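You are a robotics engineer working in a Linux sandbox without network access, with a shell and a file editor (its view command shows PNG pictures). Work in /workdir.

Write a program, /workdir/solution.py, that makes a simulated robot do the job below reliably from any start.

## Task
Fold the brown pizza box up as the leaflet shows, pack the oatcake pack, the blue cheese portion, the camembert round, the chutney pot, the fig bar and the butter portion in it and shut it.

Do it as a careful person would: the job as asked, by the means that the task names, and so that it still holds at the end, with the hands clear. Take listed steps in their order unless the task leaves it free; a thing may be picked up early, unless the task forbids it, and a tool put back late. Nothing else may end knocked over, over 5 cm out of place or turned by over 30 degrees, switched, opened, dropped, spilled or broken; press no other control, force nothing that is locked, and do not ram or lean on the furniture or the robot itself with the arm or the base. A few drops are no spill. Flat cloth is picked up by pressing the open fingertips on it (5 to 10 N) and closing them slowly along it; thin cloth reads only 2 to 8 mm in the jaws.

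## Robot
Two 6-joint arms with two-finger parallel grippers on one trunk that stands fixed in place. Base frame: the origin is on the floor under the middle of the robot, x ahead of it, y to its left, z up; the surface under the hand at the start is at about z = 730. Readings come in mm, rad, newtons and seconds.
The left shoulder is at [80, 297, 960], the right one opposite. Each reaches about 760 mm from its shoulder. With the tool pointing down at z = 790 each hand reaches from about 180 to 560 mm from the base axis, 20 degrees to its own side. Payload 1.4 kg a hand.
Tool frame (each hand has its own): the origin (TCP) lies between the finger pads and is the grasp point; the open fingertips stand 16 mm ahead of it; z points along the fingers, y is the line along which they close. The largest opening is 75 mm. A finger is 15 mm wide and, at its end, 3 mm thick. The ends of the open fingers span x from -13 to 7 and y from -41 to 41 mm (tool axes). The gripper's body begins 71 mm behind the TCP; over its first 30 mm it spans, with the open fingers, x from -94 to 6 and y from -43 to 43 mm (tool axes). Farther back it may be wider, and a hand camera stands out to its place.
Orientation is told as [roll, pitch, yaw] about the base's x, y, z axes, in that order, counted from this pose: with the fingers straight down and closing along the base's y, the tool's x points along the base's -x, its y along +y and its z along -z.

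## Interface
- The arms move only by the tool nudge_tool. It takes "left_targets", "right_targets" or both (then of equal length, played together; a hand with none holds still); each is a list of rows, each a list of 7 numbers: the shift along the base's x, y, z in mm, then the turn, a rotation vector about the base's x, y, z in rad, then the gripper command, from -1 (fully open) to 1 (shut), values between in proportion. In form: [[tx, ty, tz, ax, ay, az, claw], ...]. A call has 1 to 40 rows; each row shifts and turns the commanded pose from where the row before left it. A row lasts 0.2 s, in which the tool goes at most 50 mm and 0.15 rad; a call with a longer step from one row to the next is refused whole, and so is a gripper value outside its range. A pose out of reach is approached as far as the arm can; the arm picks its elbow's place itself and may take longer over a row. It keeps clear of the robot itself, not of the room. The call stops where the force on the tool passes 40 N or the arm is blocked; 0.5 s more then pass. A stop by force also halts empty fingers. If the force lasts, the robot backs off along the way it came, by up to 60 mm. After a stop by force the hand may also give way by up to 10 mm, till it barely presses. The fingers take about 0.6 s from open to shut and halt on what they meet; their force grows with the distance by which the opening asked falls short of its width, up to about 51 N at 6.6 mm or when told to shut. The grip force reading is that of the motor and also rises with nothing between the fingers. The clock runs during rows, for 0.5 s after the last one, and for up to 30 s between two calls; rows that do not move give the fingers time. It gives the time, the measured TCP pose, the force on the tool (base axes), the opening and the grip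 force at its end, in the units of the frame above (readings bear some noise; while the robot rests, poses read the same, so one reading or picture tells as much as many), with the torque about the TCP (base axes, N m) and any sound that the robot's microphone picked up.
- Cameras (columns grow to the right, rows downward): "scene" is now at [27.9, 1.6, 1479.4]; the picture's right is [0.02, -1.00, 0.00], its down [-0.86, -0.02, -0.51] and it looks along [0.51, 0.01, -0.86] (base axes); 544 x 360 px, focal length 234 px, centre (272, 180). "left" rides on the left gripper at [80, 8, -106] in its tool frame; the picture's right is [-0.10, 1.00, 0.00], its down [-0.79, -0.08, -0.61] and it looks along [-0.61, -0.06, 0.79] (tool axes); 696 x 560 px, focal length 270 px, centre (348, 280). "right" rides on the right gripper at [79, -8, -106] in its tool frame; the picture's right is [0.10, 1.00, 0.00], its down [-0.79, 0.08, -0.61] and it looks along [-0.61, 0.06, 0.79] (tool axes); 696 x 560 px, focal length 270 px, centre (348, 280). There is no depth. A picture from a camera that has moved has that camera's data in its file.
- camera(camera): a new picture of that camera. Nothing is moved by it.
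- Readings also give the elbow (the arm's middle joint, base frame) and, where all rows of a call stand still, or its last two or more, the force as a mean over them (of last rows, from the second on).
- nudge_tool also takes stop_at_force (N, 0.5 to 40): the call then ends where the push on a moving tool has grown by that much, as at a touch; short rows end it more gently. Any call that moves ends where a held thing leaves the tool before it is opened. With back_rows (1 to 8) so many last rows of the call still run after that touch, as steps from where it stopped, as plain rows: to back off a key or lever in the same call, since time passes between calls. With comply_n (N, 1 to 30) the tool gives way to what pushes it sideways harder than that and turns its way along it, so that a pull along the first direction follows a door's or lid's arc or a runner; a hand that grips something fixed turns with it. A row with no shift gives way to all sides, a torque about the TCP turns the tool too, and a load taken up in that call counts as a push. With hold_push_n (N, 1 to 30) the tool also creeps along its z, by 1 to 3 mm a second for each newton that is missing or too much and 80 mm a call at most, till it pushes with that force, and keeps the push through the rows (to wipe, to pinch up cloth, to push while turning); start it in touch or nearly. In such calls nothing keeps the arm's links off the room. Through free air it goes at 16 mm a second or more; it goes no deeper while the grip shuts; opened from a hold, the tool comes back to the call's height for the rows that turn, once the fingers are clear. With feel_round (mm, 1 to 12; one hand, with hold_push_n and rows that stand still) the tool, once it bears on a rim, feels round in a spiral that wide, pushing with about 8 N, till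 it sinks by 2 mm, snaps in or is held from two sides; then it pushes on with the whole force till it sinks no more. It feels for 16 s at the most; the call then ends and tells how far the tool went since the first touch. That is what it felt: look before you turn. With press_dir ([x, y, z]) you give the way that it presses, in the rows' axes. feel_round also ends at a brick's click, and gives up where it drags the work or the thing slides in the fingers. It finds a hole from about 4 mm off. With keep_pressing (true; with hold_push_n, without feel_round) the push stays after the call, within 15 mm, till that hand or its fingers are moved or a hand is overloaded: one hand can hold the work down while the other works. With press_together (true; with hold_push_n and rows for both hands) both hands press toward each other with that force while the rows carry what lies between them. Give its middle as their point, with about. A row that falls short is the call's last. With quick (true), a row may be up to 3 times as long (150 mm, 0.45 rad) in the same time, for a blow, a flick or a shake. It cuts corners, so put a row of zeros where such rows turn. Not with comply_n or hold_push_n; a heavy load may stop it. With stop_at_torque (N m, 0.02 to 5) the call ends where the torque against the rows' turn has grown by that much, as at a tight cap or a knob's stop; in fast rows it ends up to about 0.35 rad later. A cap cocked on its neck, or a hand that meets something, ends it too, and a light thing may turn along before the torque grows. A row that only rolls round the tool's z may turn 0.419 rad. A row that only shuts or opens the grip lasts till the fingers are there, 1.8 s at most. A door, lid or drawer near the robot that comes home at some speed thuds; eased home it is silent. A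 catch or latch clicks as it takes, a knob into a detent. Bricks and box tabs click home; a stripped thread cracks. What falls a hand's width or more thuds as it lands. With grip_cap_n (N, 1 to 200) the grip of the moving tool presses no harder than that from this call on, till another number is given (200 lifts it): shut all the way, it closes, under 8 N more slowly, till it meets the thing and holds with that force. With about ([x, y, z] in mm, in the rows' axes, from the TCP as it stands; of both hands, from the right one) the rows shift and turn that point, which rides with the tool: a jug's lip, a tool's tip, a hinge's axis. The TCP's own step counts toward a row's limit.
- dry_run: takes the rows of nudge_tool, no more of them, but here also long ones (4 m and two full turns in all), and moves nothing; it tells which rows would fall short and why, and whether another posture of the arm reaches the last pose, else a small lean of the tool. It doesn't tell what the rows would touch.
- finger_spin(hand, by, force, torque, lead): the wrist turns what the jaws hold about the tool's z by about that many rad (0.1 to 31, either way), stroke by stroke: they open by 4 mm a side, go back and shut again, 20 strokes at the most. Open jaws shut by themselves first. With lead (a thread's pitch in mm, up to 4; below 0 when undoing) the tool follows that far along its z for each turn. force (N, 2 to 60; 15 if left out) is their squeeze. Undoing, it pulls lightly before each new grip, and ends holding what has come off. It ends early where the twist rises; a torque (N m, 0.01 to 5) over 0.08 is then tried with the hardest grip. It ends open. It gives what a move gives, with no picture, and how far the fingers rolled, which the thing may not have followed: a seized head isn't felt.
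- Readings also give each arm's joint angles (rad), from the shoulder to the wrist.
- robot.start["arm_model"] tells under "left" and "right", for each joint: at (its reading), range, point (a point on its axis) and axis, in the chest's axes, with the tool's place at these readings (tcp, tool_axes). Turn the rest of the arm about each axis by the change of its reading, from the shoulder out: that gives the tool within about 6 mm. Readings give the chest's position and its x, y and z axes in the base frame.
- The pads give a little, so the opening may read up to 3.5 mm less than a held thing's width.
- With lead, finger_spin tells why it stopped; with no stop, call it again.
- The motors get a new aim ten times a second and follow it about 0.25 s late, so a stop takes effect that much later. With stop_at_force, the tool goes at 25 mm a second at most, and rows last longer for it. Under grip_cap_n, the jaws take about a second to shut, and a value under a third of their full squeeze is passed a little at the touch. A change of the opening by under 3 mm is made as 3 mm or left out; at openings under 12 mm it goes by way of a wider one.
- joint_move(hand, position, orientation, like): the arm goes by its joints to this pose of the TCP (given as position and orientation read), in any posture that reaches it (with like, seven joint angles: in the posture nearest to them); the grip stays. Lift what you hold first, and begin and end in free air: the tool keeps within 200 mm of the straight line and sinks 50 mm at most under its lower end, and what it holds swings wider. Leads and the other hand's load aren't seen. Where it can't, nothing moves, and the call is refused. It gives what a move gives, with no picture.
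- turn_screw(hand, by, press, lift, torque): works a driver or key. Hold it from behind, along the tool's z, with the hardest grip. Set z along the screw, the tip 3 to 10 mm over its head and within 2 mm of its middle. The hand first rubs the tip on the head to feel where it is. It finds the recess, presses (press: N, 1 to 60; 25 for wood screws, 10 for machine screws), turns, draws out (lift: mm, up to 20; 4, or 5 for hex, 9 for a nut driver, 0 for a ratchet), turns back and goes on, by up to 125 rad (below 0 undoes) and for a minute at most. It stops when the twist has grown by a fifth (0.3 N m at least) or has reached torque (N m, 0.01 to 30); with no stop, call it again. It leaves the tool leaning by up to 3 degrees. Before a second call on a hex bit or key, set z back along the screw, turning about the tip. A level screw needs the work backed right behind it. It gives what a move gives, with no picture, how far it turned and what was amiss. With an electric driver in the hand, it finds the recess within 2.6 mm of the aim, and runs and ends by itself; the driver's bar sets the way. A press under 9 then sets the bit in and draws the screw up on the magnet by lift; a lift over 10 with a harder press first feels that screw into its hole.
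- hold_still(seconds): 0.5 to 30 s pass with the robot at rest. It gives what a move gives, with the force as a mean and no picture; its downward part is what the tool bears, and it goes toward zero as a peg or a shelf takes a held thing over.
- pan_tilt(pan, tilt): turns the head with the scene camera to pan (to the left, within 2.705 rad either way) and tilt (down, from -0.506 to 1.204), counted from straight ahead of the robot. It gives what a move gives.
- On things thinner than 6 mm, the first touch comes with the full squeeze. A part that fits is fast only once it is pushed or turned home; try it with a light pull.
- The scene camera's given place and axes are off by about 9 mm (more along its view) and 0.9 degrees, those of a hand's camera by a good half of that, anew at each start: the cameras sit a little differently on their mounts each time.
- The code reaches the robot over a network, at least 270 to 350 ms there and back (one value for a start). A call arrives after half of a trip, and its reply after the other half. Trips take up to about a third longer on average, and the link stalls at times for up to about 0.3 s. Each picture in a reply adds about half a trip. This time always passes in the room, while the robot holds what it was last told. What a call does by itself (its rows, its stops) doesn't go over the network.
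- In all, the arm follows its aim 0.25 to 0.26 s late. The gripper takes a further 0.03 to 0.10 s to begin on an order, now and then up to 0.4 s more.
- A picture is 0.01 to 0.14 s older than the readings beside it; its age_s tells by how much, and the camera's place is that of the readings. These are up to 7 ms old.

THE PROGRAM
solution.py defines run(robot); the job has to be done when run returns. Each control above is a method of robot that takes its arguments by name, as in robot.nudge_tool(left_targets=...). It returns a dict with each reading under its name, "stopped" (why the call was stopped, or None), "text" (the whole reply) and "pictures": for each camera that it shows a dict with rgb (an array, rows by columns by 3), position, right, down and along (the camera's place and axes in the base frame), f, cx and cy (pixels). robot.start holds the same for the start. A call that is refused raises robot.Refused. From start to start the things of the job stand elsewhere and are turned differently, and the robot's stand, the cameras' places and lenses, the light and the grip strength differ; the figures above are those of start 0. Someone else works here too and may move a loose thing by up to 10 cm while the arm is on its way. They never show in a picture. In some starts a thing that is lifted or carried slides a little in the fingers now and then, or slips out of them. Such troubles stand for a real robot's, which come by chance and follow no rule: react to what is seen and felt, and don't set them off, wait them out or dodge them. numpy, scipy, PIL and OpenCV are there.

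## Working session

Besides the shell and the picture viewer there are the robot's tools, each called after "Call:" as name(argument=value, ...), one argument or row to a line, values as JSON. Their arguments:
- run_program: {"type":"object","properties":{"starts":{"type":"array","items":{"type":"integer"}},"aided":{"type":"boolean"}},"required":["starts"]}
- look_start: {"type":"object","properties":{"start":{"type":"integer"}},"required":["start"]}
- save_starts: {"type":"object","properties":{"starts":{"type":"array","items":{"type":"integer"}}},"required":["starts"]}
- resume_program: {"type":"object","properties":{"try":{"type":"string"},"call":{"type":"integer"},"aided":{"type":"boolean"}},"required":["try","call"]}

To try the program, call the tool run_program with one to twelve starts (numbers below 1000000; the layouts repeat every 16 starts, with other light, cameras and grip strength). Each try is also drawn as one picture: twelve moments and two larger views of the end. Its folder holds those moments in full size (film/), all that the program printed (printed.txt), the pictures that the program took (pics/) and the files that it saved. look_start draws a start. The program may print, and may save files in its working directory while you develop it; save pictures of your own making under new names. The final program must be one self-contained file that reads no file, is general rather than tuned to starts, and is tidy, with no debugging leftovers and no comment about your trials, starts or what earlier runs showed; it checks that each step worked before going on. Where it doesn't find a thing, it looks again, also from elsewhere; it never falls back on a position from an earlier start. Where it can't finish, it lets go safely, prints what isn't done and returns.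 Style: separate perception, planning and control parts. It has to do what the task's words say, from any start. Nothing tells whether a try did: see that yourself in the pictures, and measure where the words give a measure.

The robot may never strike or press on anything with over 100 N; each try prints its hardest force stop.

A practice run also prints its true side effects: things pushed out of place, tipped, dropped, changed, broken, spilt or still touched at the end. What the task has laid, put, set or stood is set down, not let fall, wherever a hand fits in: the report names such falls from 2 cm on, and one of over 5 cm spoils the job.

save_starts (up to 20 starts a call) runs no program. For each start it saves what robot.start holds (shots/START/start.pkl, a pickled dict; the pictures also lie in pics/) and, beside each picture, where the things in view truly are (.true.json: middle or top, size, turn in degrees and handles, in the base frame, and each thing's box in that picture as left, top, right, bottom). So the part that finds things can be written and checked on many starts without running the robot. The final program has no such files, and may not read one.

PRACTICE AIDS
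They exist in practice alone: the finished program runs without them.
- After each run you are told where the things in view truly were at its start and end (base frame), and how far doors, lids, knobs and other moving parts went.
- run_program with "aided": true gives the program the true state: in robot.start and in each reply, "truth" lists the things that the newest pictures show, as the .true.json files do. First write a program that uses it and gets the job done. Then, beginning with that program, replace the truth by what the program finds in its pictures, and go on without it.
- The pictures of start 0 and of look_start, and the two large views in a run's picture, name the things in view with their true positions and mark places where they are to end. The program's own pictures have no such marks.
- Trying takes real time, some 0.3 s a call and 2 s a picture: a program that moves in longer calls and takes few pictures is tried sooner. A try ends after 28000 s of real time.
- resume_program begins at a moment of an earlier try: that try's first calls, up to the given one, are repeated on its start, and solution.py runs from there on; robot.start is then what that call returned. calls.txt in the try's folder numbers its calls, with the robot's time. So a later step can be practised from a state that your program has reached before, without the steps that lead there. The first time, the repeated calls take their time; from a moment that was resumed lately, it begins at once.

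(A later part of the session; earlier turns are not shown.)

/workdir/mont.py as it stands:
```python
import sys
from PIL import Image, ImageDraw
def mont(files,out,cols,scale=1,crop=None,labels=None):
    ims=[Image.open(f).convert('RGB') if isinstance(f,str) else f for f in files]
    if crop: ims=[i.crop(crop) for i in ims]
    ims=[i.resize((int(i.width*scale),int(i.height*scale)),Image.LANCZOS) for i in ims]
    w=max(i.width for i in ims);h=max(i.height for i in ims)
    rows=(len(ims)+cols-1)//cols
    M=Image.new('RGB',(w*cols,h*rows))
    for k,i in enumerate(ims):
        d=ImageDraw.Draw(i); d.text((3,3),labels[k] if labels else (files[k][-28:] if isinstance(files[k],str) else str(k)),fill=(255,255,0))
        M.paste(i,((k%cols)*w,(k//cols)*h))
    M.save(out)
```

Call:
run_program(
  starts=[17,18,22,25,26,27,28,31],
  aided=true,
)

```text
start 17: the program ran to its end; ended at 88 s after 43 calls; force stops 0; side effects: none; picture: runs/051_start17/film.png
truly, at the start (base frame, mm): brown pizza box middle [403.0, -279.0, 731.0], turned 154.0 degrees; oatcake pack middle [350.0, 71.0, 743.0], turned -87.0 degrees; brown pizza box inside top [402.0, -281.0, 733.0], turned 154.0 degrees; blue cheese portion middle [355.0, -5.0, 742.0], turned -87.0 degrees; camembert round middle [435.0, 76.0, 743.0], turned -87.0 degrees; chutney pot middle [440.0, 0.0, 743.0], turned -87.0 degrees; fig bar middle [520.0, 81.0, 742.0], turned -87.0 degrees; butter portion middle [525.0, 5.0, 742.0], turned -87.0 degrees; steel tray middle [437.0, 38.0, 736.0], turned -87.0 degrees; brown pizza box right front ear middle [351.0, -115.0, 731.0], turned to -0.0 degrees (shut 90.0, open 0.0); brown pizza box right side middle [296.0, -228.0, 731.0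], turned to 0.0 degrees (shut 90.0, open 0.0); brown pizza box front wall middle [457.0, -168.0, 731.0], turned to -0.0 degrees (shut 90.0, open 0.0); brown pizza box wall top middle [469.0, -143.0, 731.0], turned to -0.0 degrees (shut 90.0, open 0.0); brown pizza box inner wall middle [481.0, -118.0, 731.0], turned to 0.0 degrees (shut 90.0, open 0.0); brown pizza box right back ear middle [243.0, -339.0, 731.0], turned to 0.0 degrees (shut 90.0, open 0.0); brown pizza box back wall middle [349.0, -391.0, 731.0], turned to -0.0 degrees (shut 90.0, open 0.0)
truly, at the end (base frame, mm): brown pizza box middle [414.0, -296.0, 732.0], turned 171.0 degrees; oatcake pack middle [350.0, 71.0, 743.0], turned -87.0 degrees; brown pizza box inside top [414.0, -298.0, 733.0], turned 171.0 degrees; blue cheese portion middle [355.0, -5.0, 742.0], turned -87.0 degrees; camembert round middle [435.0, 76.0, 743.0], turned -87.0 degrees; chutney pot middle [440.0, 0.0, 743.0], turned -87.0 degrees; fig bar middle [520.0, 81.0, 742.0], turned -87.0 degrees; butter portion middle [525.0, 5.0, 742.0], turned -87.0 degrees; steel tray middle [437.0, 38.0, 736.0], turned -87.0 degrees; brown pizza box right lid wing middle [268.0, -521.0, 732.0], turned to 0.1 degrees (shut 90.0, open 0.0); brown pizza box right back ear middle [278.0, -399.0, 732.0], turned to 0.0 degrees (shut 90.0, open 0.0); brown pizza box lid middle [376.0, -535.0, 731.0], turned to 0.0 degrees (shut 90.0, open 0.0); brown pizza box inner wall middle [443.0, -119.0, 732.0], turned to 0.0 degrees (shut 90.0, open 0.0); brown pizza box back wall middle [395.0, -418.0, 732.0], turned to -0.0 degrees (shut 90.0, open 0.0); brown pizza box wall top middle [438.0, -146.0, 732.0], turned to 0.2 degrees (shut 90.0, open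 0.0); brown pizza box lid flap middle [358.0, -648.0, 732.0], turned to 0.4 degrees (shut 90.0, open 0.0)
truly, parts that move: brown pizza box right front ear turns from 90 (shut) to 0 (open) degrees: -0 at the start, -0 to 0.1 on the way, 0.1 at the end; brown pizza box right side turns from 90 (shut) to 0 (open) degrees: 0 at the start, 0 to 0.1 on the way, 0.1 at the end; brown pizza box front wall turns from 90 (shut) to 0 (open) degrees: -0 at the start, -0 to -0 on the way, -0 at the end; brown pizza box wall top turns from 90 (shut) to 0 (open) degrees: -0 at the start, -0 to 0.2 on the way, 0.2 at the end; brown pizza box inner wall turns from 90 (shut) to 0 (open) degrees: 0 at the start, 0 to 0 on the way, 0 at the end; brown pizza box right back ear turns from 90 (shut) to 0 (open) degrees: 0 at the start, 0 to 0 on the way, 0 at the end; brown pizza box back wall turns from 90 (shut) to 0 (open) degrees: -0 at the start, -0.1 to -0 on the way, -0 at the end; brown pizza box lid turns from 90 (shut) to 0 (open) degrees: -0 at the start, -0 to 0.1 on the way, 0 at the end
from [ 403. -279.  730.] -26.000000000000025 goal [ 420. -294.  730.]
17 dragged tip(68 -184 71) e(3 -4 -2) r(-0 -0 -0) f(-2 1 14) w20 g0 |  [414 -296 -9 t0]

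start 18: the program ran to its end; ended at 85 s after 43 calls; force stops 1, the hardest at 40 N; side effects: none; picture: runs/051_start18/film.png
truly, at the start (base frame, mm): brown pizza box middle [547.0, -152.0, 731.0], turned 158.0 degrees; oatcake pack middle [489.0, 178.0, 743.0], turned 5.0 degrees; blue cheese portion middle [565.0, 184.0, 742.0], turned 5.0 degrees; camembert round middle [482.0, 262.0, 743.0], turned 5.0 degrees; chutney pot middle [558.0, 269.0, 743.0], turned 5.0 degrees; fig bar middle [475.0, 347.0, 742.0], turned 5.0 degrees; butter portion middle [551.0, 353.0, 742.0], turned 5.0 degrees; brown pizza box right side middle [436.0, -109.0, 731.0], turned to 0.0 degrees (shut 90.0, open 0.0); brown pizza box right back ear middle [391.0, -223.0, 731.0], turned to 0.0 degrees (shut 90.0, open 0.0); brown pizza box right front ear middle [483.0, 8.0, 731.0], turned to -0.0 degrees (shut 90.0, open 0.0); brown pizza box right lid wing middle [355.0, -340.0, 731.0], turned to 0.0 degrees (shut 90.0, open 0.0); brown pizza box back wall middle [501.0, -267.0, 731.0], turned to -0.0 degrees (shut 90.0, open 0.0); brown pizza box front wall middle [592.0, -37.0, 731.0], turned to -0.0 degrees (shut 90.0, open 0.0); brown pizza box wall top middle [603.0, -11.0, 731.0], turned to -0.0 degrees (shut 90.0, open 0.0); brown pizza box inner wall middle [613.0, 14.0, 731.0], turned to 0.0 degrees (shut 90.0, open 0.0); brown pizza box lid middle [457.0, -377.0, 731.0], turned to 0.0 degrees (shut 90.0, open 0.0)
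truly, at the end (base frame, mm): brown pizza box middle [518.0, -175.0, 732.0], turned 165.0 degrees; oatcake pack middle [489.0, 178.0, 743.0], turned 5.0 degrees; brown pizza box inside top [517.0, -176.0, 733.0], turned 165.0 degrees; blue cheese portion middle [565.0, 184.0, 742.0], turned 5.0 degrees; camembert round middle [482.0, 262.0, 743.0], turned 5.0 degrees; chutney pot middle [558.0, 269.0, 743.0], turned 5.0 degrees; fig bar middle [475.0, 347.0, 742.0], turned 5.0 degrees; butter portion middle [551.0, 353.0, 742.0], turned 5.0 degrees; steel tray middle [520.0, 265.0, 736.0], turned 5.0 degrees; brown pizza box right lid wing middle [351.0, -385.0, 732.0], turned to 0.1 degrees (shut 90.0, open 0.0); brown pizza box lid flap middle [428.0, -519.0, 732.0], turned to 0.2 degrees (shut 90.0, open 0.0); brown pizza box lid middle [457.0, -409.0, 732.0], turned to 0.0 degrees (shut 90.0, open 0.0); red napkin middle [765.0, 348.0, 747.0], its own corners [[744.0, 452.0, 731.0], [671.0, 336.0, 735.0], [756.0, 204.0, 756.0], [867.0, 404.0, 731.0]], 35% lying open; brown pizza box right back ear middle [372.0, -264.0, 732.0], turned to 0.0 degrees (shut 90.0, open 0.0); brown pizza box back wall middle [487.0, -294.0, 732.0], turned to -0.0 degrees (shut 90.0, open 0.0); brown pizza box left lid wing middle [561.0, -440.0, 732.0], turned to 0.2 degrees (shut 90.0, open 0.0)
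truly, parts that move: brown pizza box right side turns from 90 (shut) to 0 (open) degrees: 0 at the start, 0 to 0 on the way, -0 at the end; brown pizza box right back ear turns from 90 (shut) to 0 (open) degrees: 0 at the start, 0 to 0 on the way, 0 at the end; brown pizza box right front ear turns from 90 (shut) to 0 (open) degrees: -0 at the start, -0 to 0.1 on the way, -0 at the end; brown pizza box right lid wing turns from 90 (shut) to 0 (open) degrees: 0 at the start, 0 to 0.1 on the way, 0.1 at the end; brown pizza box back wall turns from 90 (shut) to 0 (open) degrees: -0 at the start, -0.2 to -0 on the way, -0 at the end; brown pizza box front wall turns from 90 (shut) to 0 (open) degrees: -0 at the start, -0 to -0 on the way, -0 at the end; brown pizza box wall top turns from 90 (shut) to 0 (open) degrees: -0 at the start, -0 to 0.2 on the way, 0.2 at the end; brown pizza box inner wall turns from 90 (shut) to 0 (open) degrees: 0 at the start, 0 to 0 on the way, 0 at the end
from [ 547. -152.  730.] -22.000000000000018 goal [ 472. -185.  730.]
17 dragged tip(35 -195 70) e(1 1 -3) r(0 -0 -0) f(-2 2 30) w20 g0 |  [520 -177 -15 t0]
IK short left [522.1 -53.3 800. ] 348.9
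STOP stopped in row 17 (left hand): the force on the tool passed its limit at 40 N (the readings are from after the stop); the commanded pose is now the measured one

start 22: the program ran to its end; ended at 88 s after 43 calls; force stops 0; side effects: none; picture: runs/051_start22/film.png
truly, at the start (base frame, mm): brown pizza box middle [533.0, -262.0, 731.0], turned 170.0 degrees; oatcake pack middle [445.0, 153.0, 743.0], turned -100.0 degrees; blue cheese portion middle [432.0, 78.0, 742.0], turned -100.0 degrees; camembert round middle [529.0, 138.0, 743.0], turned -100.0 degrees; chutney pot middle [516.0, 63.0, 743.0], turned -100.0 degrees; fig bar middle [613.0, 123.0, 742.0], turned -100.0 degrees; butter portion middle [599.0, 49.0, 742.0], turned -100.0 degrees; brown pizza box right front ear middle [439.0, -118.0, 731.0], turned to -0.0 degrees (shut 90.0, open 0.0); brown pizza box right side middle [416.0, -241.0, 731.0], turned to 0.0 degrees (shut 90.0, open 0.0); brown pizza box front wall middle [555.0, -141.0, 731.0], turned to -0.0 degrees (shut 90.0, open 0.0); brown pizza box wall top middle [560.0, -113.0, 731.0], turned to -0.0 degrees (shut 90.0, open 0.0); brown pizza box right back ear middle [394.0, -362.0, 731.0], turned to 0.0 degrees (shut 90.0, open 0.0); brown pizza box inner wall middle [565.0, -86.0, 731.0], turned to 0.0 degrees (shut 90.0, open 0.0); steel tray middle [522.0, 101.0, 736.0], turned -100.0 degrees; brown pizza box back wall middle [511.0, -384.0, 731.0], turned to -0.0 degrees (shut 90.0, open 0.0); brown pizza box left front ear middle [672.0, -161.0, 731.0], turned to -0.0 degrees (shut 90.0, open 0.0)
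truly, at the end (base frame, mm): brown pizza box middle [475.0, -271.0, 732.0], turned 174.0 degrees; oatcake pack middle [445.0, 153.0, 743.0], turned -100.0 degrees; brown pizza box inside top [475.0, -273.0, 733.0], turned 174.0 degrees; blue cheese portion middle [432.0, 78.0, 742.0], turned -100.0 degrees; camembert round middle [529.0, 138.0, 743.0], turned -100.0 degrees; chutney pot middle [516.0, 63.0, 743.0], turned -100.0 degrees; fig bar middle [613.0, 123.0, 742.0], turned -100.0 degrees; butter portion middle [599.0, 49.0, 742.0], turned -100.0 degrees; steel tray middle [522.0, 101.0, 736.0], turned -100.0 degrees; brown pizza box right lid wing middle [342.0, -505.0, 732.0], turned to 0.3 degrees (shut 90.0, open 0.0); brown pizza box right back ear middle [345.0, -382.0, 732.0], turned to 0.0 degrees (shut 90.0, open 0.0); brown pizza box lid middle [451.0, -512.0, 731.0], turned to 0.0 degrees (shut 90.0, open 0.0); brown pizza box inner wall middle [493.0, -93.0, 732.0], turned to 0.2 degrees (shut 90.0, open 0.0); brown pizza box back wall middle [463.0, -394.0, 732.0], turned to -0.0 degrees (shut 90.0, open 0.0); brown pizza box lid flap middle [440.0, -626.0, 732.0], turned to 0.1 degrees (shut 90.0, open 0.0); brown pizza box wall top middle [490.0, -120.0, 732.0], turned to 0.8 degrees (shut 90.0, open 0.0)
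truly, parts that move: brown pizza box right front ear turns from 90 (shut) to 0 (open) degrees: -0 at the start, -0 to 0.1 on the way, 0.1 at the end; brown pizza box right side turns from 90 (shut) to 0 (open) degrees: 0 at the start, 0 to 0.1 on the way, 0.1 at the end; brown pizza box front wall turns from 90 (shut) to 0 (open) degrees: -0 at the start, -0 to -0 on the way, 0 at the end; brown pizza box wall top turns from 90 (shut) to 0 (open) degrees: -0 at the start, -0 to 0.8 on the way, 0.8 at the end; brown pizza box right back ear turns from 90 (shut) to 0 (open) degrees: 0 at the start, 0 to 0 on the way, 0 at the end; brown pizza box inner wall turns from 90 (shut) to 0 (open) degrees: 0 at the start, 0 to 0.2 on the way, 0.2 at the end; brown pizza box back wall turns from 90 (shut) to 0 (open) degrees: -0 at the start, -0.1 to -0 on the way, -0 at the end; brown pizza box left front ear turns from 90 (shut) to 0 (open) degrees: -0 at the start, -0 to -0 on the way, 0 at the end
from [ 533. -262.  730.] -10.000000000000002 goal [ 458. -277.  730.]
17 dragged tip(35 -194 70) e(2 -0 -3) r(-0 -0 -0) f(-2 4 32) w20 g0 |  [475 -271 -6 t0]

start 25: the program ran to its end; ended at 85 s after 43 calls; force stops 0; side effects: none; picture: runs/051_start25/film.png
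truly, at the start (base frame, mm): brown pizza box middle [461.0, -306.0, 731.0], turned 179.0 degrees; oatcake pack middle [402.0, 14.0, 743.0], turned -9.0 degrees; brown pizza box inside top [461.0, -308.0, 733.0], turned 179.0 degrees; blue cheese portion middle [477.0, 2.0, 742.0], turned -9.0 degrees; camembert round middle [415.0, 98.0, 743.0], turned -9.0 degrees; chutney pot middle [491.0, 86.0, 743.0], turned -9.0 degrees; fig bar middle [429.0, 182.0, 742.0], turned -9.0 degrees; butter portion middle [504.0, 170.0, 742.0], turned -9.0 degrees; brown pizza box right front ear middle [346.0, -178.0, 731.0], turned to -0.0 degrees (shut 90.0, open 0.0); brown pizza box right side middle [342.0, -303.0, 731.0], turned to 0.0 degrees (shut 90.0, open 0.0); brown pizza box front wall middle [464.0, -182.0, 731.0], turned to -0.0 degrees (shut 90.0, open 0.0); brown pizza box wall top middle [465.0, -155.0, 731.0], turned to -0.0 degrees (shut 90.0, open 0.0); brown pizza box inner wall middle [465.0, -127.0, 731.0], turned to 0.0 degrees (shut 90.0, open 0.0); brown pizza box right back ear middle [339.0, -426.0, 731.0], turned to 0.0 degrees (shut 90.0, open 0.0); brown pizza box left front ear middle [582.0, -184.0, 731.0], turned to -0.0 degrees (shut 90.0, open 0.0); brown pizza box back wall middle [458.0, -430.0, 731.0], turned to -0.0 degrees (shut 90.0, open 0.0)
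truly, at the end (base frame, mm): brown pizza box middle [432.0, -318.0, 732.0], turned 179.0 degrees; oatcake pack middle [402.0, 14.0, 743.0], turned -9.0 degrees; brown pizza box inside top [432.0, -320.0, 733.0], turned 179.0 degrees; blue cheese portion middle [477.0, 2.0, 742.0], turned -9.0 degrees; camembert round middle [415.0, 98.0, 743.0], turned -9.0 degrees; chutney pot middle [491.0, 86.0, 743.0], turned -9.0 degrees; fig bar middle [429.0, 182.0, 742.0], turned -9.0 degrees; butter portion middle [504.0, 170.0, 742.0], turned -9.0 degrees; steel tray middle [453.0, 92.0, 736.0], turned -9.0 degrees; brown pizza box right back ear middle [311.0, -438.0, 732.0], turned to 0.0 degrees (shut 90.0, open 0.0); brown pizza box right lid wing middle [318.0, -561.0, 732.0], turned to 0.2 degrees (shut 90.0, open 0.0); brown pizza box back wall middle [429.0, -442.0, 732.0], turned to -0.0 degrees (shut 90.0, open 0.0); brown pizza box lid middle [426.0, -560.0, 731.0], turned to 0.0 degrees (shut 90.0, open 0.0); red napkin middle [665.0, 198.0, 747.0], its own corners [[644.0, 302.0, 731.0], [572.0, 185.0, 735.0], [656.0, 54.0, 756.0], [767.0, 254.0, 731.0]], 35% lying open; brown pizza box right side middle [314.0, -315.0, 732.0], turned to 0.0 degrees (shut 90.0, open 0.0); brown pizza box inner wall middle [437.0, -139.0, 732.0], turned to 0.1 degrees (shut 90.0, open 0.0)
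truly, parts that move: brown pizza box right front ear turns from 90 (shut) to 0 (open) degrees: -0 at the start, -0 to -0 on the way, 0 at the end; brown pizza box right side turns from 90 (shut) to 0 (open) degrees: 0 at the start, 0 to 0 on the way, 0 at the end; brown pizza box front wall turns from 90 (shut) to 0 (open) degrees: -0 at the start, -0 to -0 on the way, -0 at the end; brown pizza box wall top turns from 90 (shut) to 0 (open) degrees: -0 at the start, -0 to 0.3 on the way, 0.3 at the end; brown pizza box inner wall turns from 90 (shut) to 0 (open) degrees: 0 at the start, 0 to 0.1 on the way, 0.1 at the end; brown pizza box right back ear turns from 90 (shut) to 0 (open) degrees: 0 at the start, 0 to 0 on the way, 0 at the end; brown pizza box left front ear turns from 90 (shut) to 0 (open) degrees: -0 at the start, -0 to -0 on the way, 0 at the end; brown pizza box back wall turns from 90 (shut) to 0 (open) degrees: -0 at the start, -0.1 to -0 on the way, -0 at the end
from [ 461. -306.  730.] -1.0000000000000029 goal [ 420. -321.  730.]
17 dragged tip(23 -191 72) e(1 1 -1) r(-0 -0 0) f(-2 3 35) w20 g0 |  [432 -318 -1 t0]

start 26: the program ran to its end; ended at 84 s after 43 calls; force stops 0; side effects: none; picture: runs/051_start26/film.png
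truly, at the start (base frame, mm): brown pizza box middle [396.0, -283.0, 731.0], turned -178.0 degrees; oatcake pack middle [331.0, 125.0, 743.0], turned -109.0 degrees; brown pizza box inside top [396.0, -285.0, 733.0], turned -178.0 degrees; blue cheese portion middle [306.0, 53.0, 742.0], turned -109.0 degrees; camembert round middle [411.0, 98.0, 743.0], turned -109.0 degrees; chutney pot middle [387.0, 26.0, 743.0], turned -109.0 degrees; fig bar middle [492.0, 71.0, 742.0], turned -109.0 degrees; butter portion middle [467.0, -1.0, 742.0], turned -109.0 degrees; steel tray middle [399.0, 62.0, 736.0], turned -109.0 degrees; brown pizza box right front ear middle [272.0, -164.0, 731.0], turned to -0.0 degrees (shut 90.0, open 0.0); brown pizza box inner wall middle [388.0, -105.0, 731.0], turned to 0.0 degrees (shut 90.0, open 0.0); brown pizza box front wall middle [391.0, -160.0, 731.0], turned to -0.0 degrees (shut 90.0, open 0.0); brown pizza box wall top middle [390.0, -132.0, 731.0], turned to -0.0 degrees (shut 90.0, open 0.0); brown pizza box right side middle [278.0, -289.0, 731.0], turned to 0.0 degrees (shut 90.0, open 0.0); brown pizza box left front ear middle [509.0, -153.0, 731.0], turned to -0.0 degrees (shut 90.0, open 0.0); brown pizza box right back ear middle [283.0, -412.0, 731.0], turned to 0.0 degrees (shut 90.0, open 0.0)
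truly, at the end (base frame, mm): brown pizza box middle [424.0, -300.0, 732.0], turned -178.0 degrees; oatcake pack middle [331.0, 125.0, 743.0], turned -109.0 degrees; brown pizza box inside top [424.0, -302.0, 733.0], turned -178.0 degrees; blue cheese portion middle [306.0, 53.0, 742.0], turned -109.0 degrees; camembert round middle [411.0, 98.0, 743.0], turned -109.0 degrees; chutney pot middle [387.0, 26.0, 743.0], turned -109.0 degrees; fig bar middle [492.0, 71.0, 742.0], turned -109.0 degrees; butter portion middle [467.0, -1.0, 742.0], turned -109.0 degrees; steel tray middle [399.0, 62.0, 736.0], turned -109.0 degrees; brown pizza box right lid wing middle [324.0, -550.0, 732.0], turned to 0.1 degrees (shut 90.0, open 0.0); brown pizza box right back ear middle [310.0, -428.0, 732.0], turned to 0.0 degrees (shut 90.0, open 0.0); brown pizza box lid middle [433.0, -542.0, 731.0], turned to 0.0 degrees (shut 90.0, open 0.0); brown pizza box inner wall middle [417.0, -121.0, 732.0], turned to -0.0 degrees (shut 90.0, open 0.0); brown pizza box back wall middle [428.0, -424.0, 732.0], turned to -0.0 degrees (shut 90.0, open 0.0); brown pizza box wall top middle [418.0, -149.0, 732.0], turned to 0.5 degrees (shut 90.0, open 0.0); brown pizza box right side middle [305.0, -305.0, 732.0], turned to 0.0 degrees (shut 90.0, open 0.0)
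truly, parts that move: brown pizza box right front ear turns from 90 (shut) to 0 (open) degrees: -0 at the start, -0 to -0 on the way, 0 at the end; brown pizza box inner wall turns from 90 (shut) to 0 (open) degrees: 0 at the start, 0 to 0 on the way, -0 at the end; brown pizza box front wall turns from 90 (shut) to 0 (open) degrees: -0 at the start, -0 to -0 on the way, -0 at the end; brown pizza box wall top turns from 90 (shut) to 0 (open) degrees: -0 at the start, -0 to 0.5 on the way, 0.5 at the end; brown pizza box right side turns from 90 (shut) to 0 (open) degrees: 0 at the start, 0 to 0 on the way, 0 at the end; brown pizza box left front ear turns from 90 (shut) to 0 (open) degrees: -0 at the start, -0 to 0.7 on the way, 0.7 at the end; brown pizza box right back ear turns from 90 (shut) to 0 (open) degrees: 0 at the start, 0 to 0 on the way, 0 at the end; brown pizza box right lid wing turns from 90 (shut) to 0 (open) degrees: 0 at the start, 0 to 0.1 on the way, 0.1 at the end
from [ 396. -283.  730.] 2.0 goal [ 420. -298.  730.]
17 dragged tip(23 -188 70) e(4 1 -3) r(-0 -1 0) f(-4 1 30) w20 g0 |  [424 -300 2 t0]

start 27: the program ran to its end; ended at 85 s after 43 calls; force stops 0; side effects: none; picture: runs/051_start27/film.png
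truly, at the start (base frame, mm): brown pizza box middle [405.0, -174.0, 731.0], turned 145.0 degrees; oatcake pack middle [357.0, 205.0, 743.0], turned -93.0 degrees; brown pizza box inside top [404.0, -175.0, 733.0], turned 145.0 degrees; blue cheese portion middle [353.0, 129.0, 742.0], turned -93.0 degrees; camembert round middle [442.0, 200.0, 743.0], turned -93.0 degrees; chutney pot middle [438.0, 125.0, 743.0], turned -93.0 degrees; fig bar middle [527.0, 196.0, 742.0], turned -93.0 degrees; butter portion middle [523.0, 120.0, 742.0], turned -93.0 degrees; brown pizza box right side middle [308.0, -106.0, 731.0], turned to 0.0 degrees (shut 90.0, open 0.0); brown pizza box right front ear middle [379.0, -3.0, 731.0], turned to 0.0 degrees (shut 90.0, open 0.0); steel tray middle [440.0, 163.0, 736.0], turned -93.0 degrees; brown pizza box front wall middle [476.0, -72.0, 731.0], turned to -0.0 degrees (shut 90.0, open 0.0); brown pizza box wall top middle [492.0, -49.0, 731.0], turned to -0.0 degrees (shut 90.0, open 0.0); brown pizza box right back ear middle [238.0, -207.0, 731.0], turned to 0.0 degrees (shut 90.0, open 0.0); brown pizza box inner wall middle [507.0, -26.0, 731.0], turned to -0.0 degrees (shut 90.0, open 0.0); brown pizza box back wall middle [335.0, -275.0, 731.0], turned to -0.0 degrees (shut 90.0, open 0.0)
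truly, at the end (base frame, mm): brown pizza box middle [426.0, -182.0, 732.0], turned 171.0 degrees; oatcake pack middle [357.0, 205.0, 743.0], turned -93.0 degrees; brown pizza box inside top [426.0, -184.0, 733.0], turned 171.0 degrees; blue cheese portion middle [353.0, 129.0, 742.0], turned -93.0 degrees; camembert round middle [442.0, 200.0, 743.0], turned -93.0 degrees; chutney pot middle [438.0, 125.0, 743.0], turned -93.0 degrees; fig bar middle [527.0, 196.0, 742.0], turned -93.0 degrees; butter portion middle [523.0, 120.0, 742.0], turned -93.0 degrees; steel tray middle [440.0, 163.0, 736.0], turned -93.0 degrees; brown pizza box right lid wing middle [280.0, -408.0, 732.0], turned to 0.2 degrees (shut 90.0, open 0.0); brown pizza box lid flap middle [371.0, -534.0, 732.0], turned to 0.5 degrees (shut 90.0, open 0.0); brown pizza box lid middle [388.0, -422.0, 731.0], turned to 0.0 degrees (shut 90.0, open 0.0); brown pizza box inner wall middle [454.0, -5.0, 732.0], turned to 0.1 degrees (shut 90.0, open 0.0); brown pizza box wall top middle [449.0, -32.0, 732.0], turned to 0.3 degrees (shut 90.0, open 0.0); red napkin middle [665.0, 298.0, 747.0], its own corners [[644.0, 402.0, 731.0], [572.0, 285.0, 735.0], [656.0, 154.0, 756.0], [767.0, 354.0, 731.0]], 35% lying open; brown pizza box right back ear middle [290.0, -286.0, 732.0], turned to 0.0 degrees (shut 90.0, open 0.0)
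truly, parts that move: brown pizza box right side turns from 90 (shut) to 0 (open) degrees: 0 at the start, 0 to 0.1 on the way, 0.1 at the end; brown pizza box right front ear turns from 90 (shut) to 0 (open) degrees: 0 at the start, 0 to 0.4 on the way, 0.4 at the end; brown pizza box front wall turns from 90 (shut) to 0 (open) degrees: -0 at the start, -0 to -0 on the way, -0 at the end; brown pizza box wall top turns from 90 (shut) to 0 (open) degrees: -0 at the start, -0 to 0.3 on the way, 0.3 at the end; brown pizza box right back ear turns from 90 (shut) to 0 (open) degrees: 0 at the start, 0 to 0 on the way, 0 at the end; brown pizza box inner wall turns from 90 (shut) to 0 (open) degrees: -0 at the start, -0 to 0.1 on the way, 0.1 at the end; brown pizza box back wall turns from 90 (shut) to 0 (open) degrees: -0 at the start, -0.1 to -0 on the way, -0 at the end; brown pizza box left lid wing turns from 90 (shut) to 0 (open) degrees: 0 at the start, 0 to 0.3 on the way, 0.3 at the end
from [ 405. -174.  730.] -35.00000000000003 goal [ 420. -189.  730.]
17 dragged tip(52 -191 72) e(-2 -1 -1) r(0 -0 0) f(0 -3 43) w20 g0 |  [426 -182 -9 t0]

start 28: the program ran to its end; ended at 86 s after 43 calls; force stops 0; side effects: none; picture: runs/051_start28/film.png
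truly, at the start (base frame, mm): brown pizza box middle [507.0, -186.0, 731.0], turned -168.0 degrees; oatcake pack middle [484.0, 324.0, 743.0], turned -174.0 degrees; brown pizza box inside top [508.0, -188.0, 733.0], turned -168.0 degrees; blue cheese portion middle [409.0, 317.0, 742.0], turned -174.0 degrees; camembert round middle [493.0, 240.0, 743.0], turned -174.0 degrees; chutney pot middle [417.0, 232.0, 743.0], turned -174.0 degrees; fig bar middle [501.0, 155.0, 742.0], turned -174.0 degrees; butter portion middle [425.0, 148.0, 742.0], turned -174.0 degrees; brown pizza box right front ear middle [366.0, -88.0, 731.0], turned to -0.0 degrees (shut 90.0, open 0.0); steel tray middle [455.0, 236.0, 736.0], turned -174.0 degrees; brown pizza box right side middle [391.0, -211.0, 731.0], turned to 0.0 degrees (shut 90.0, open 0.0); brown pizza box front wall middle [482.0, -65.0, 731.0], turned to -0.0 degrees (shut 90.0, open 0.0); brown pizza box wall top middle [476.0, -38.0, 731.0], turned to -0.0 degrees (shut 90.0, open 0.0); brown pizza box inner wall middle [471.0, -11.0, 731.0], turned to 0.0 degrees (shut 90.0, open 0.0); brown pizza box right back ear middle [417.0, -331.0, 731.0], turned to 0.0 degrees (shut 90.0, open 0.0); brown pizza box left front ear middle [598.0, -39.0, 731.0], turned to -0.0 degrees (shut 90.0, open 0.0)
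truly, at the end (base frame, mm): brown pizza box middle [448.0, -200.0, 732.0], turned -174.0 degrees; oatcake pack middle [484.0, 324.0, 743.0], turned -174.0 degrees; brown pizza box inside top [448.0, -202.0, 733.0], turned -174.0 degrees; blue cheese portion middle [409.0, 317.0, 742.0], turned -174.0 degrees; camembert round middle [493.0, 240.0, 743.0], turned -174.0 degrees; chutney pot middle [417.0, 232.0, 743.0], turned -174.0 degrees; fig bar middle [501.0, 155.0, 742.0], turned -174.0 degrees; butter portion middle [425.0, 148.0, 742.0], turned -174.0 degrees; steel tray middle [455.0, 236.0, 736.0], turned -174.0 degrees; brown pizza box right lid wing middle [365.0, -456.0, 732.0], turned to 0.3 degrees (shut 90.0, open 0.0); brown pizza box right back ear middle [343.0, -335.0, 732.0], turned to 0.0 degrees (shut 90.0, open 0.0); brown pizza box lid middle [473.0, -441.0, 731.0], turned to 0.0 degrees (shut 90.0, open 0.0); brown pizza box lid flap middle [484.0, -555.0, 732.0], turned to 0.4 degrees (shut 90.0, open 0.0); brown pizza box back wall middle [461.0, -324.0, 732.0], turned to -0.0 degrees (shut 90.0, open 0.0); brown pizza box inner wall middle [430.0, -22.0, 732.0], turned to 0.2 degrees (shut 90.0, open 0.0); brown pizza box right side middle [330.0, -213.0, 732.0], turned to 0.0 degrees (shut 90.0, open 0.0)
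truly, parts that move: brown pizza box right front ear turns from 90 (shut) to 0 (open) degrees: -0 at the start, -0 to -0 on the way, 0 at the end; brown pizza box right side turns from 90 (shut) to 0 (open) degrees: 0 at the start, 0 to 0 on the way, 0 at the end; brown pizza box front wall turns from 90 (shut) to 0 (open) degrees: -0 at the start, -0 to -0 on the way, -0 at the end; brown pizza box wall top turns from 90 (shut) to 0 (open) degrees: -0 at the start, -0 to 0.8 on the way, 0.8 at the end; brown pizza box inner wall turns from 90 (shut) to 0 (open) degrees: 0 at the start, 0 to 0.2 on the way, 0.2 at the end; brown pizza box right back ear turns from 90 (shut) to 0 (open) degrees: 0 at the start, 0 to 0 on the way, 0 at the end; brown pizza box left front ear turns from 90 (shut) to 0 (open) degrees: -0 at the start, -0 to 0.8 on the way, 0.8 at the end; brown pizza box right lid wing turns from 90 (shut) to 0 (open) degrees: 0 at the start, 0 to 0.3 on the way, 0.3 at the end
from [ 507. -186.  730.] 12.0 goal [ 432. -201.  730.]
17 dragged tip(-2 -191 71) e(4 1 -2) r(0 -1 0) f(-4 2 28) w20 g0 |  [448 -200 6 t0]

start 31: the program ran to its end; ended at 86 s after 43 calls; force stops 0; side effects: none; picture: runs/051_start31/film.png
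truly, at the start (base frame, mm): brown pizza box middle [531.0, -108.0, 731.0], turned 157.0 degrees; oatcake pack middle [465.0, 258.0, 743.0], turned -100.0 degrees; brown pizza box inside top [530.0, -109.0, 733.0], turned 157.0 degrees; blue cheese portion middle [452.0, 183.0, 742.0], turned -100.0 degrees; camembert round middle [548.0, 243.0, 743.0], turned -100.0 degrees; chutney pot middle [536.0, 169.0, 743.0], turned -100.0 degrees; fig bar middle [632.0, 229.0, 742.0], turned -100.0 degrees; butter portion middle [619.0, 154.0, 742.0], turned -100.0 degrees; brown pizza box right side middle [422.0, -61.0, 731.0], turned to 0.0 degrees (shut 90.0, open 0.0); brown pizza box right back ear middle [373.0, -174.0, 731.0], turned to 0.0 degrees (shut 90.0, open 0.0); brown pizza box right front ear middle [472.0, 54.0, 731.0], turned to -0.0 degrees (shut 90.0, open 0.0); brown pizza box right lid wing middle [333.0, -290.0, 731.0], turned to 0.0 degrees (shut 90.0, open 0.0); brown pizza box back wall middle [482.0, -221.0, 731.0], turned to -0.0 degrees (shut 90.0, open 0.0); brown pizza box front wall middle [580.0, 6.0, 731.0], turned to -0.0 degrees (shut 90.0, open 0.0); brown pizza box lid middle [435.0, -330.0, 731.0], turned to -0.0 degrees (shut 90.0, open 0.0); brown pizza box wall top middle [591.0, 31.0, 731.0], turned to -0.0 degrees (shut 90.0, open 0.0)
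truly, at the end (base frame, mm): brown pizza box middle [488.0, -165.0, 732.0], turned 170.0 degrees; oatcake pack middle [465.0, 258.0, 743.0], turned -100.0 degrees; brown pizza box inside top [488.0, -167.0, 733.0], turned 170.0 degrees; blue cheese portion middle [452.0, 183.0, 742.0], turned -100.0 degrees; camembert round middle [548.0, 243.0, 743.0], turned -100.0 degrees; chutney pot middle [536.0, 169.0, 743.0], turned -100.0 degrees; fig bar middle [632.0, 229.0, 742.0], turned -100.0 degrees; butter portion middle [619.0, 154.0, 742.0], turned -100.0 degrees; steel tray middle [542.0, 206.0, 736.0], turned -100.0 degrees; brown pizza box right lid wing middle [339.0, -388.0, 732.0], turned to 0.2 degrees (shut 90.0, open 0.0); brown pizza box lid flap middle [427.0, -516.0, 732.0], turned to 0.6 degrees (shut 90.0, open 0.0); brown pizza box inner wall middle [519.0, 11.0, 732.0], turned to 0.0 degrees (shut 90.0, open 0.0); brown pizza box lid middle [446.0, -404.0, 731.0], turned to 0.0 degrees (shut 90.0, open 0.0); red napkin middle [765.0, 348.0, 747.0], its own corners [[744.0, 452.0, 731.0], [671.0, 336.0, 735.0], [756.0, 204.0, 756.0], [867.0, 404.0, 731.0]], 35% lying open; brown pizza box wall top middle [514.0, -16.0, 732.0], turned to 0.1 degrees (shut 90.0, open 0.0); brown pizza box right back ear middle [350.0, -266.0, 732.0], turned to 0.0 degrees (shut 90.0, open 0.0)
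truly, parts that move: brown pizza box right side turns from 90 (shut) to 0 (open) degrees: 0 at the start, 0 to 0 on the way, 0 at the end; brown pizza box right back ear turns from 90 (shut) to 0 (open) degrees: 0 at the start, 0 to 0 on the way, 0 at the end; brown pizza box right front ear turns from 90 (shut) to 0 (open) degrees: -0 at the start, -0 to 0.1 on the way, 0.1 at the end; brown pizza box right lid wing turns from 90 (shut) to 0 (open) degrees: 0 at the start, 0 to 0.2 on the way, 0.2 at the end; brown pizza box back wall turns from 90 (shut) to 0 (open) degrees: -0 at the start, -0.1 to -0 on the way, -0 at the end; brown pizza box front wall turns from 90 (shut) to 0 (open) degrees: -0 at the start, -0 to -0 on the way, 0 at the end; brown pizza box lid turns from 90 (shut) to 0 (open) degrees: -0 at the start, -0 to 0.1 on the way, 0 at the end; brown pizza box wall top turns from 90 (shut) to 0 (open) degrees: -0 at the start, -0 to 0.1 on the way, 0.1 at the end
from [ 531. -108.  730.] -23.00000000000001 goal [ 456. -185.  730.]
17 dragged tip(35 -206 70) e(0 2 -3) r(-0 0 -0) f(-0 2 28) w20 g0 |  [488 -165 -10 t0]
```

```bash
cd /workdir; python3 - <<'E'
import pickle,glob
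from mont import *
S=[]
for r in sorted(glob.glob('runs/051*')):
    L=pickle.load(open(r+'/log.pkl','rb'))
    S.append((Image.fromarray(L[1]['rgb']).rotate(180),r[-7:]))
print([(i,P['cam'],P['n']) for i,P in enumerate(L)])
mont([s[0] for s in S],'v/m.png',4,.7,labels=[s[1] for s in S])
L=pickle.load(open('runs/051_start17/log.pkl','rb'))
mont([Image.fromarray(P['rgb']).rotate(180*(P['cam']!='scene')) for P in L[:1]+L[2:5]+L[6:]],'v/m2.png',5,.55)
E
```

```text
[(0, 'scene', 3), (1, 'right', 5), (2, 'right', 7), (3, 'right', 9), (4, 'left', 11), (5, 'scene', 12), (6, 'right', 17), (7, 'right', 20), (8, 'right', 22), (9, 'right', 24), (10, 'right', 26), (11, 'right', 28), (12, 'right', 30), (13, 'left', 33), (14, 'left', 35), (15, 'left', 37), (16, 'left', 39), (17, 'left', 41), (18, 'left', 43)]
```

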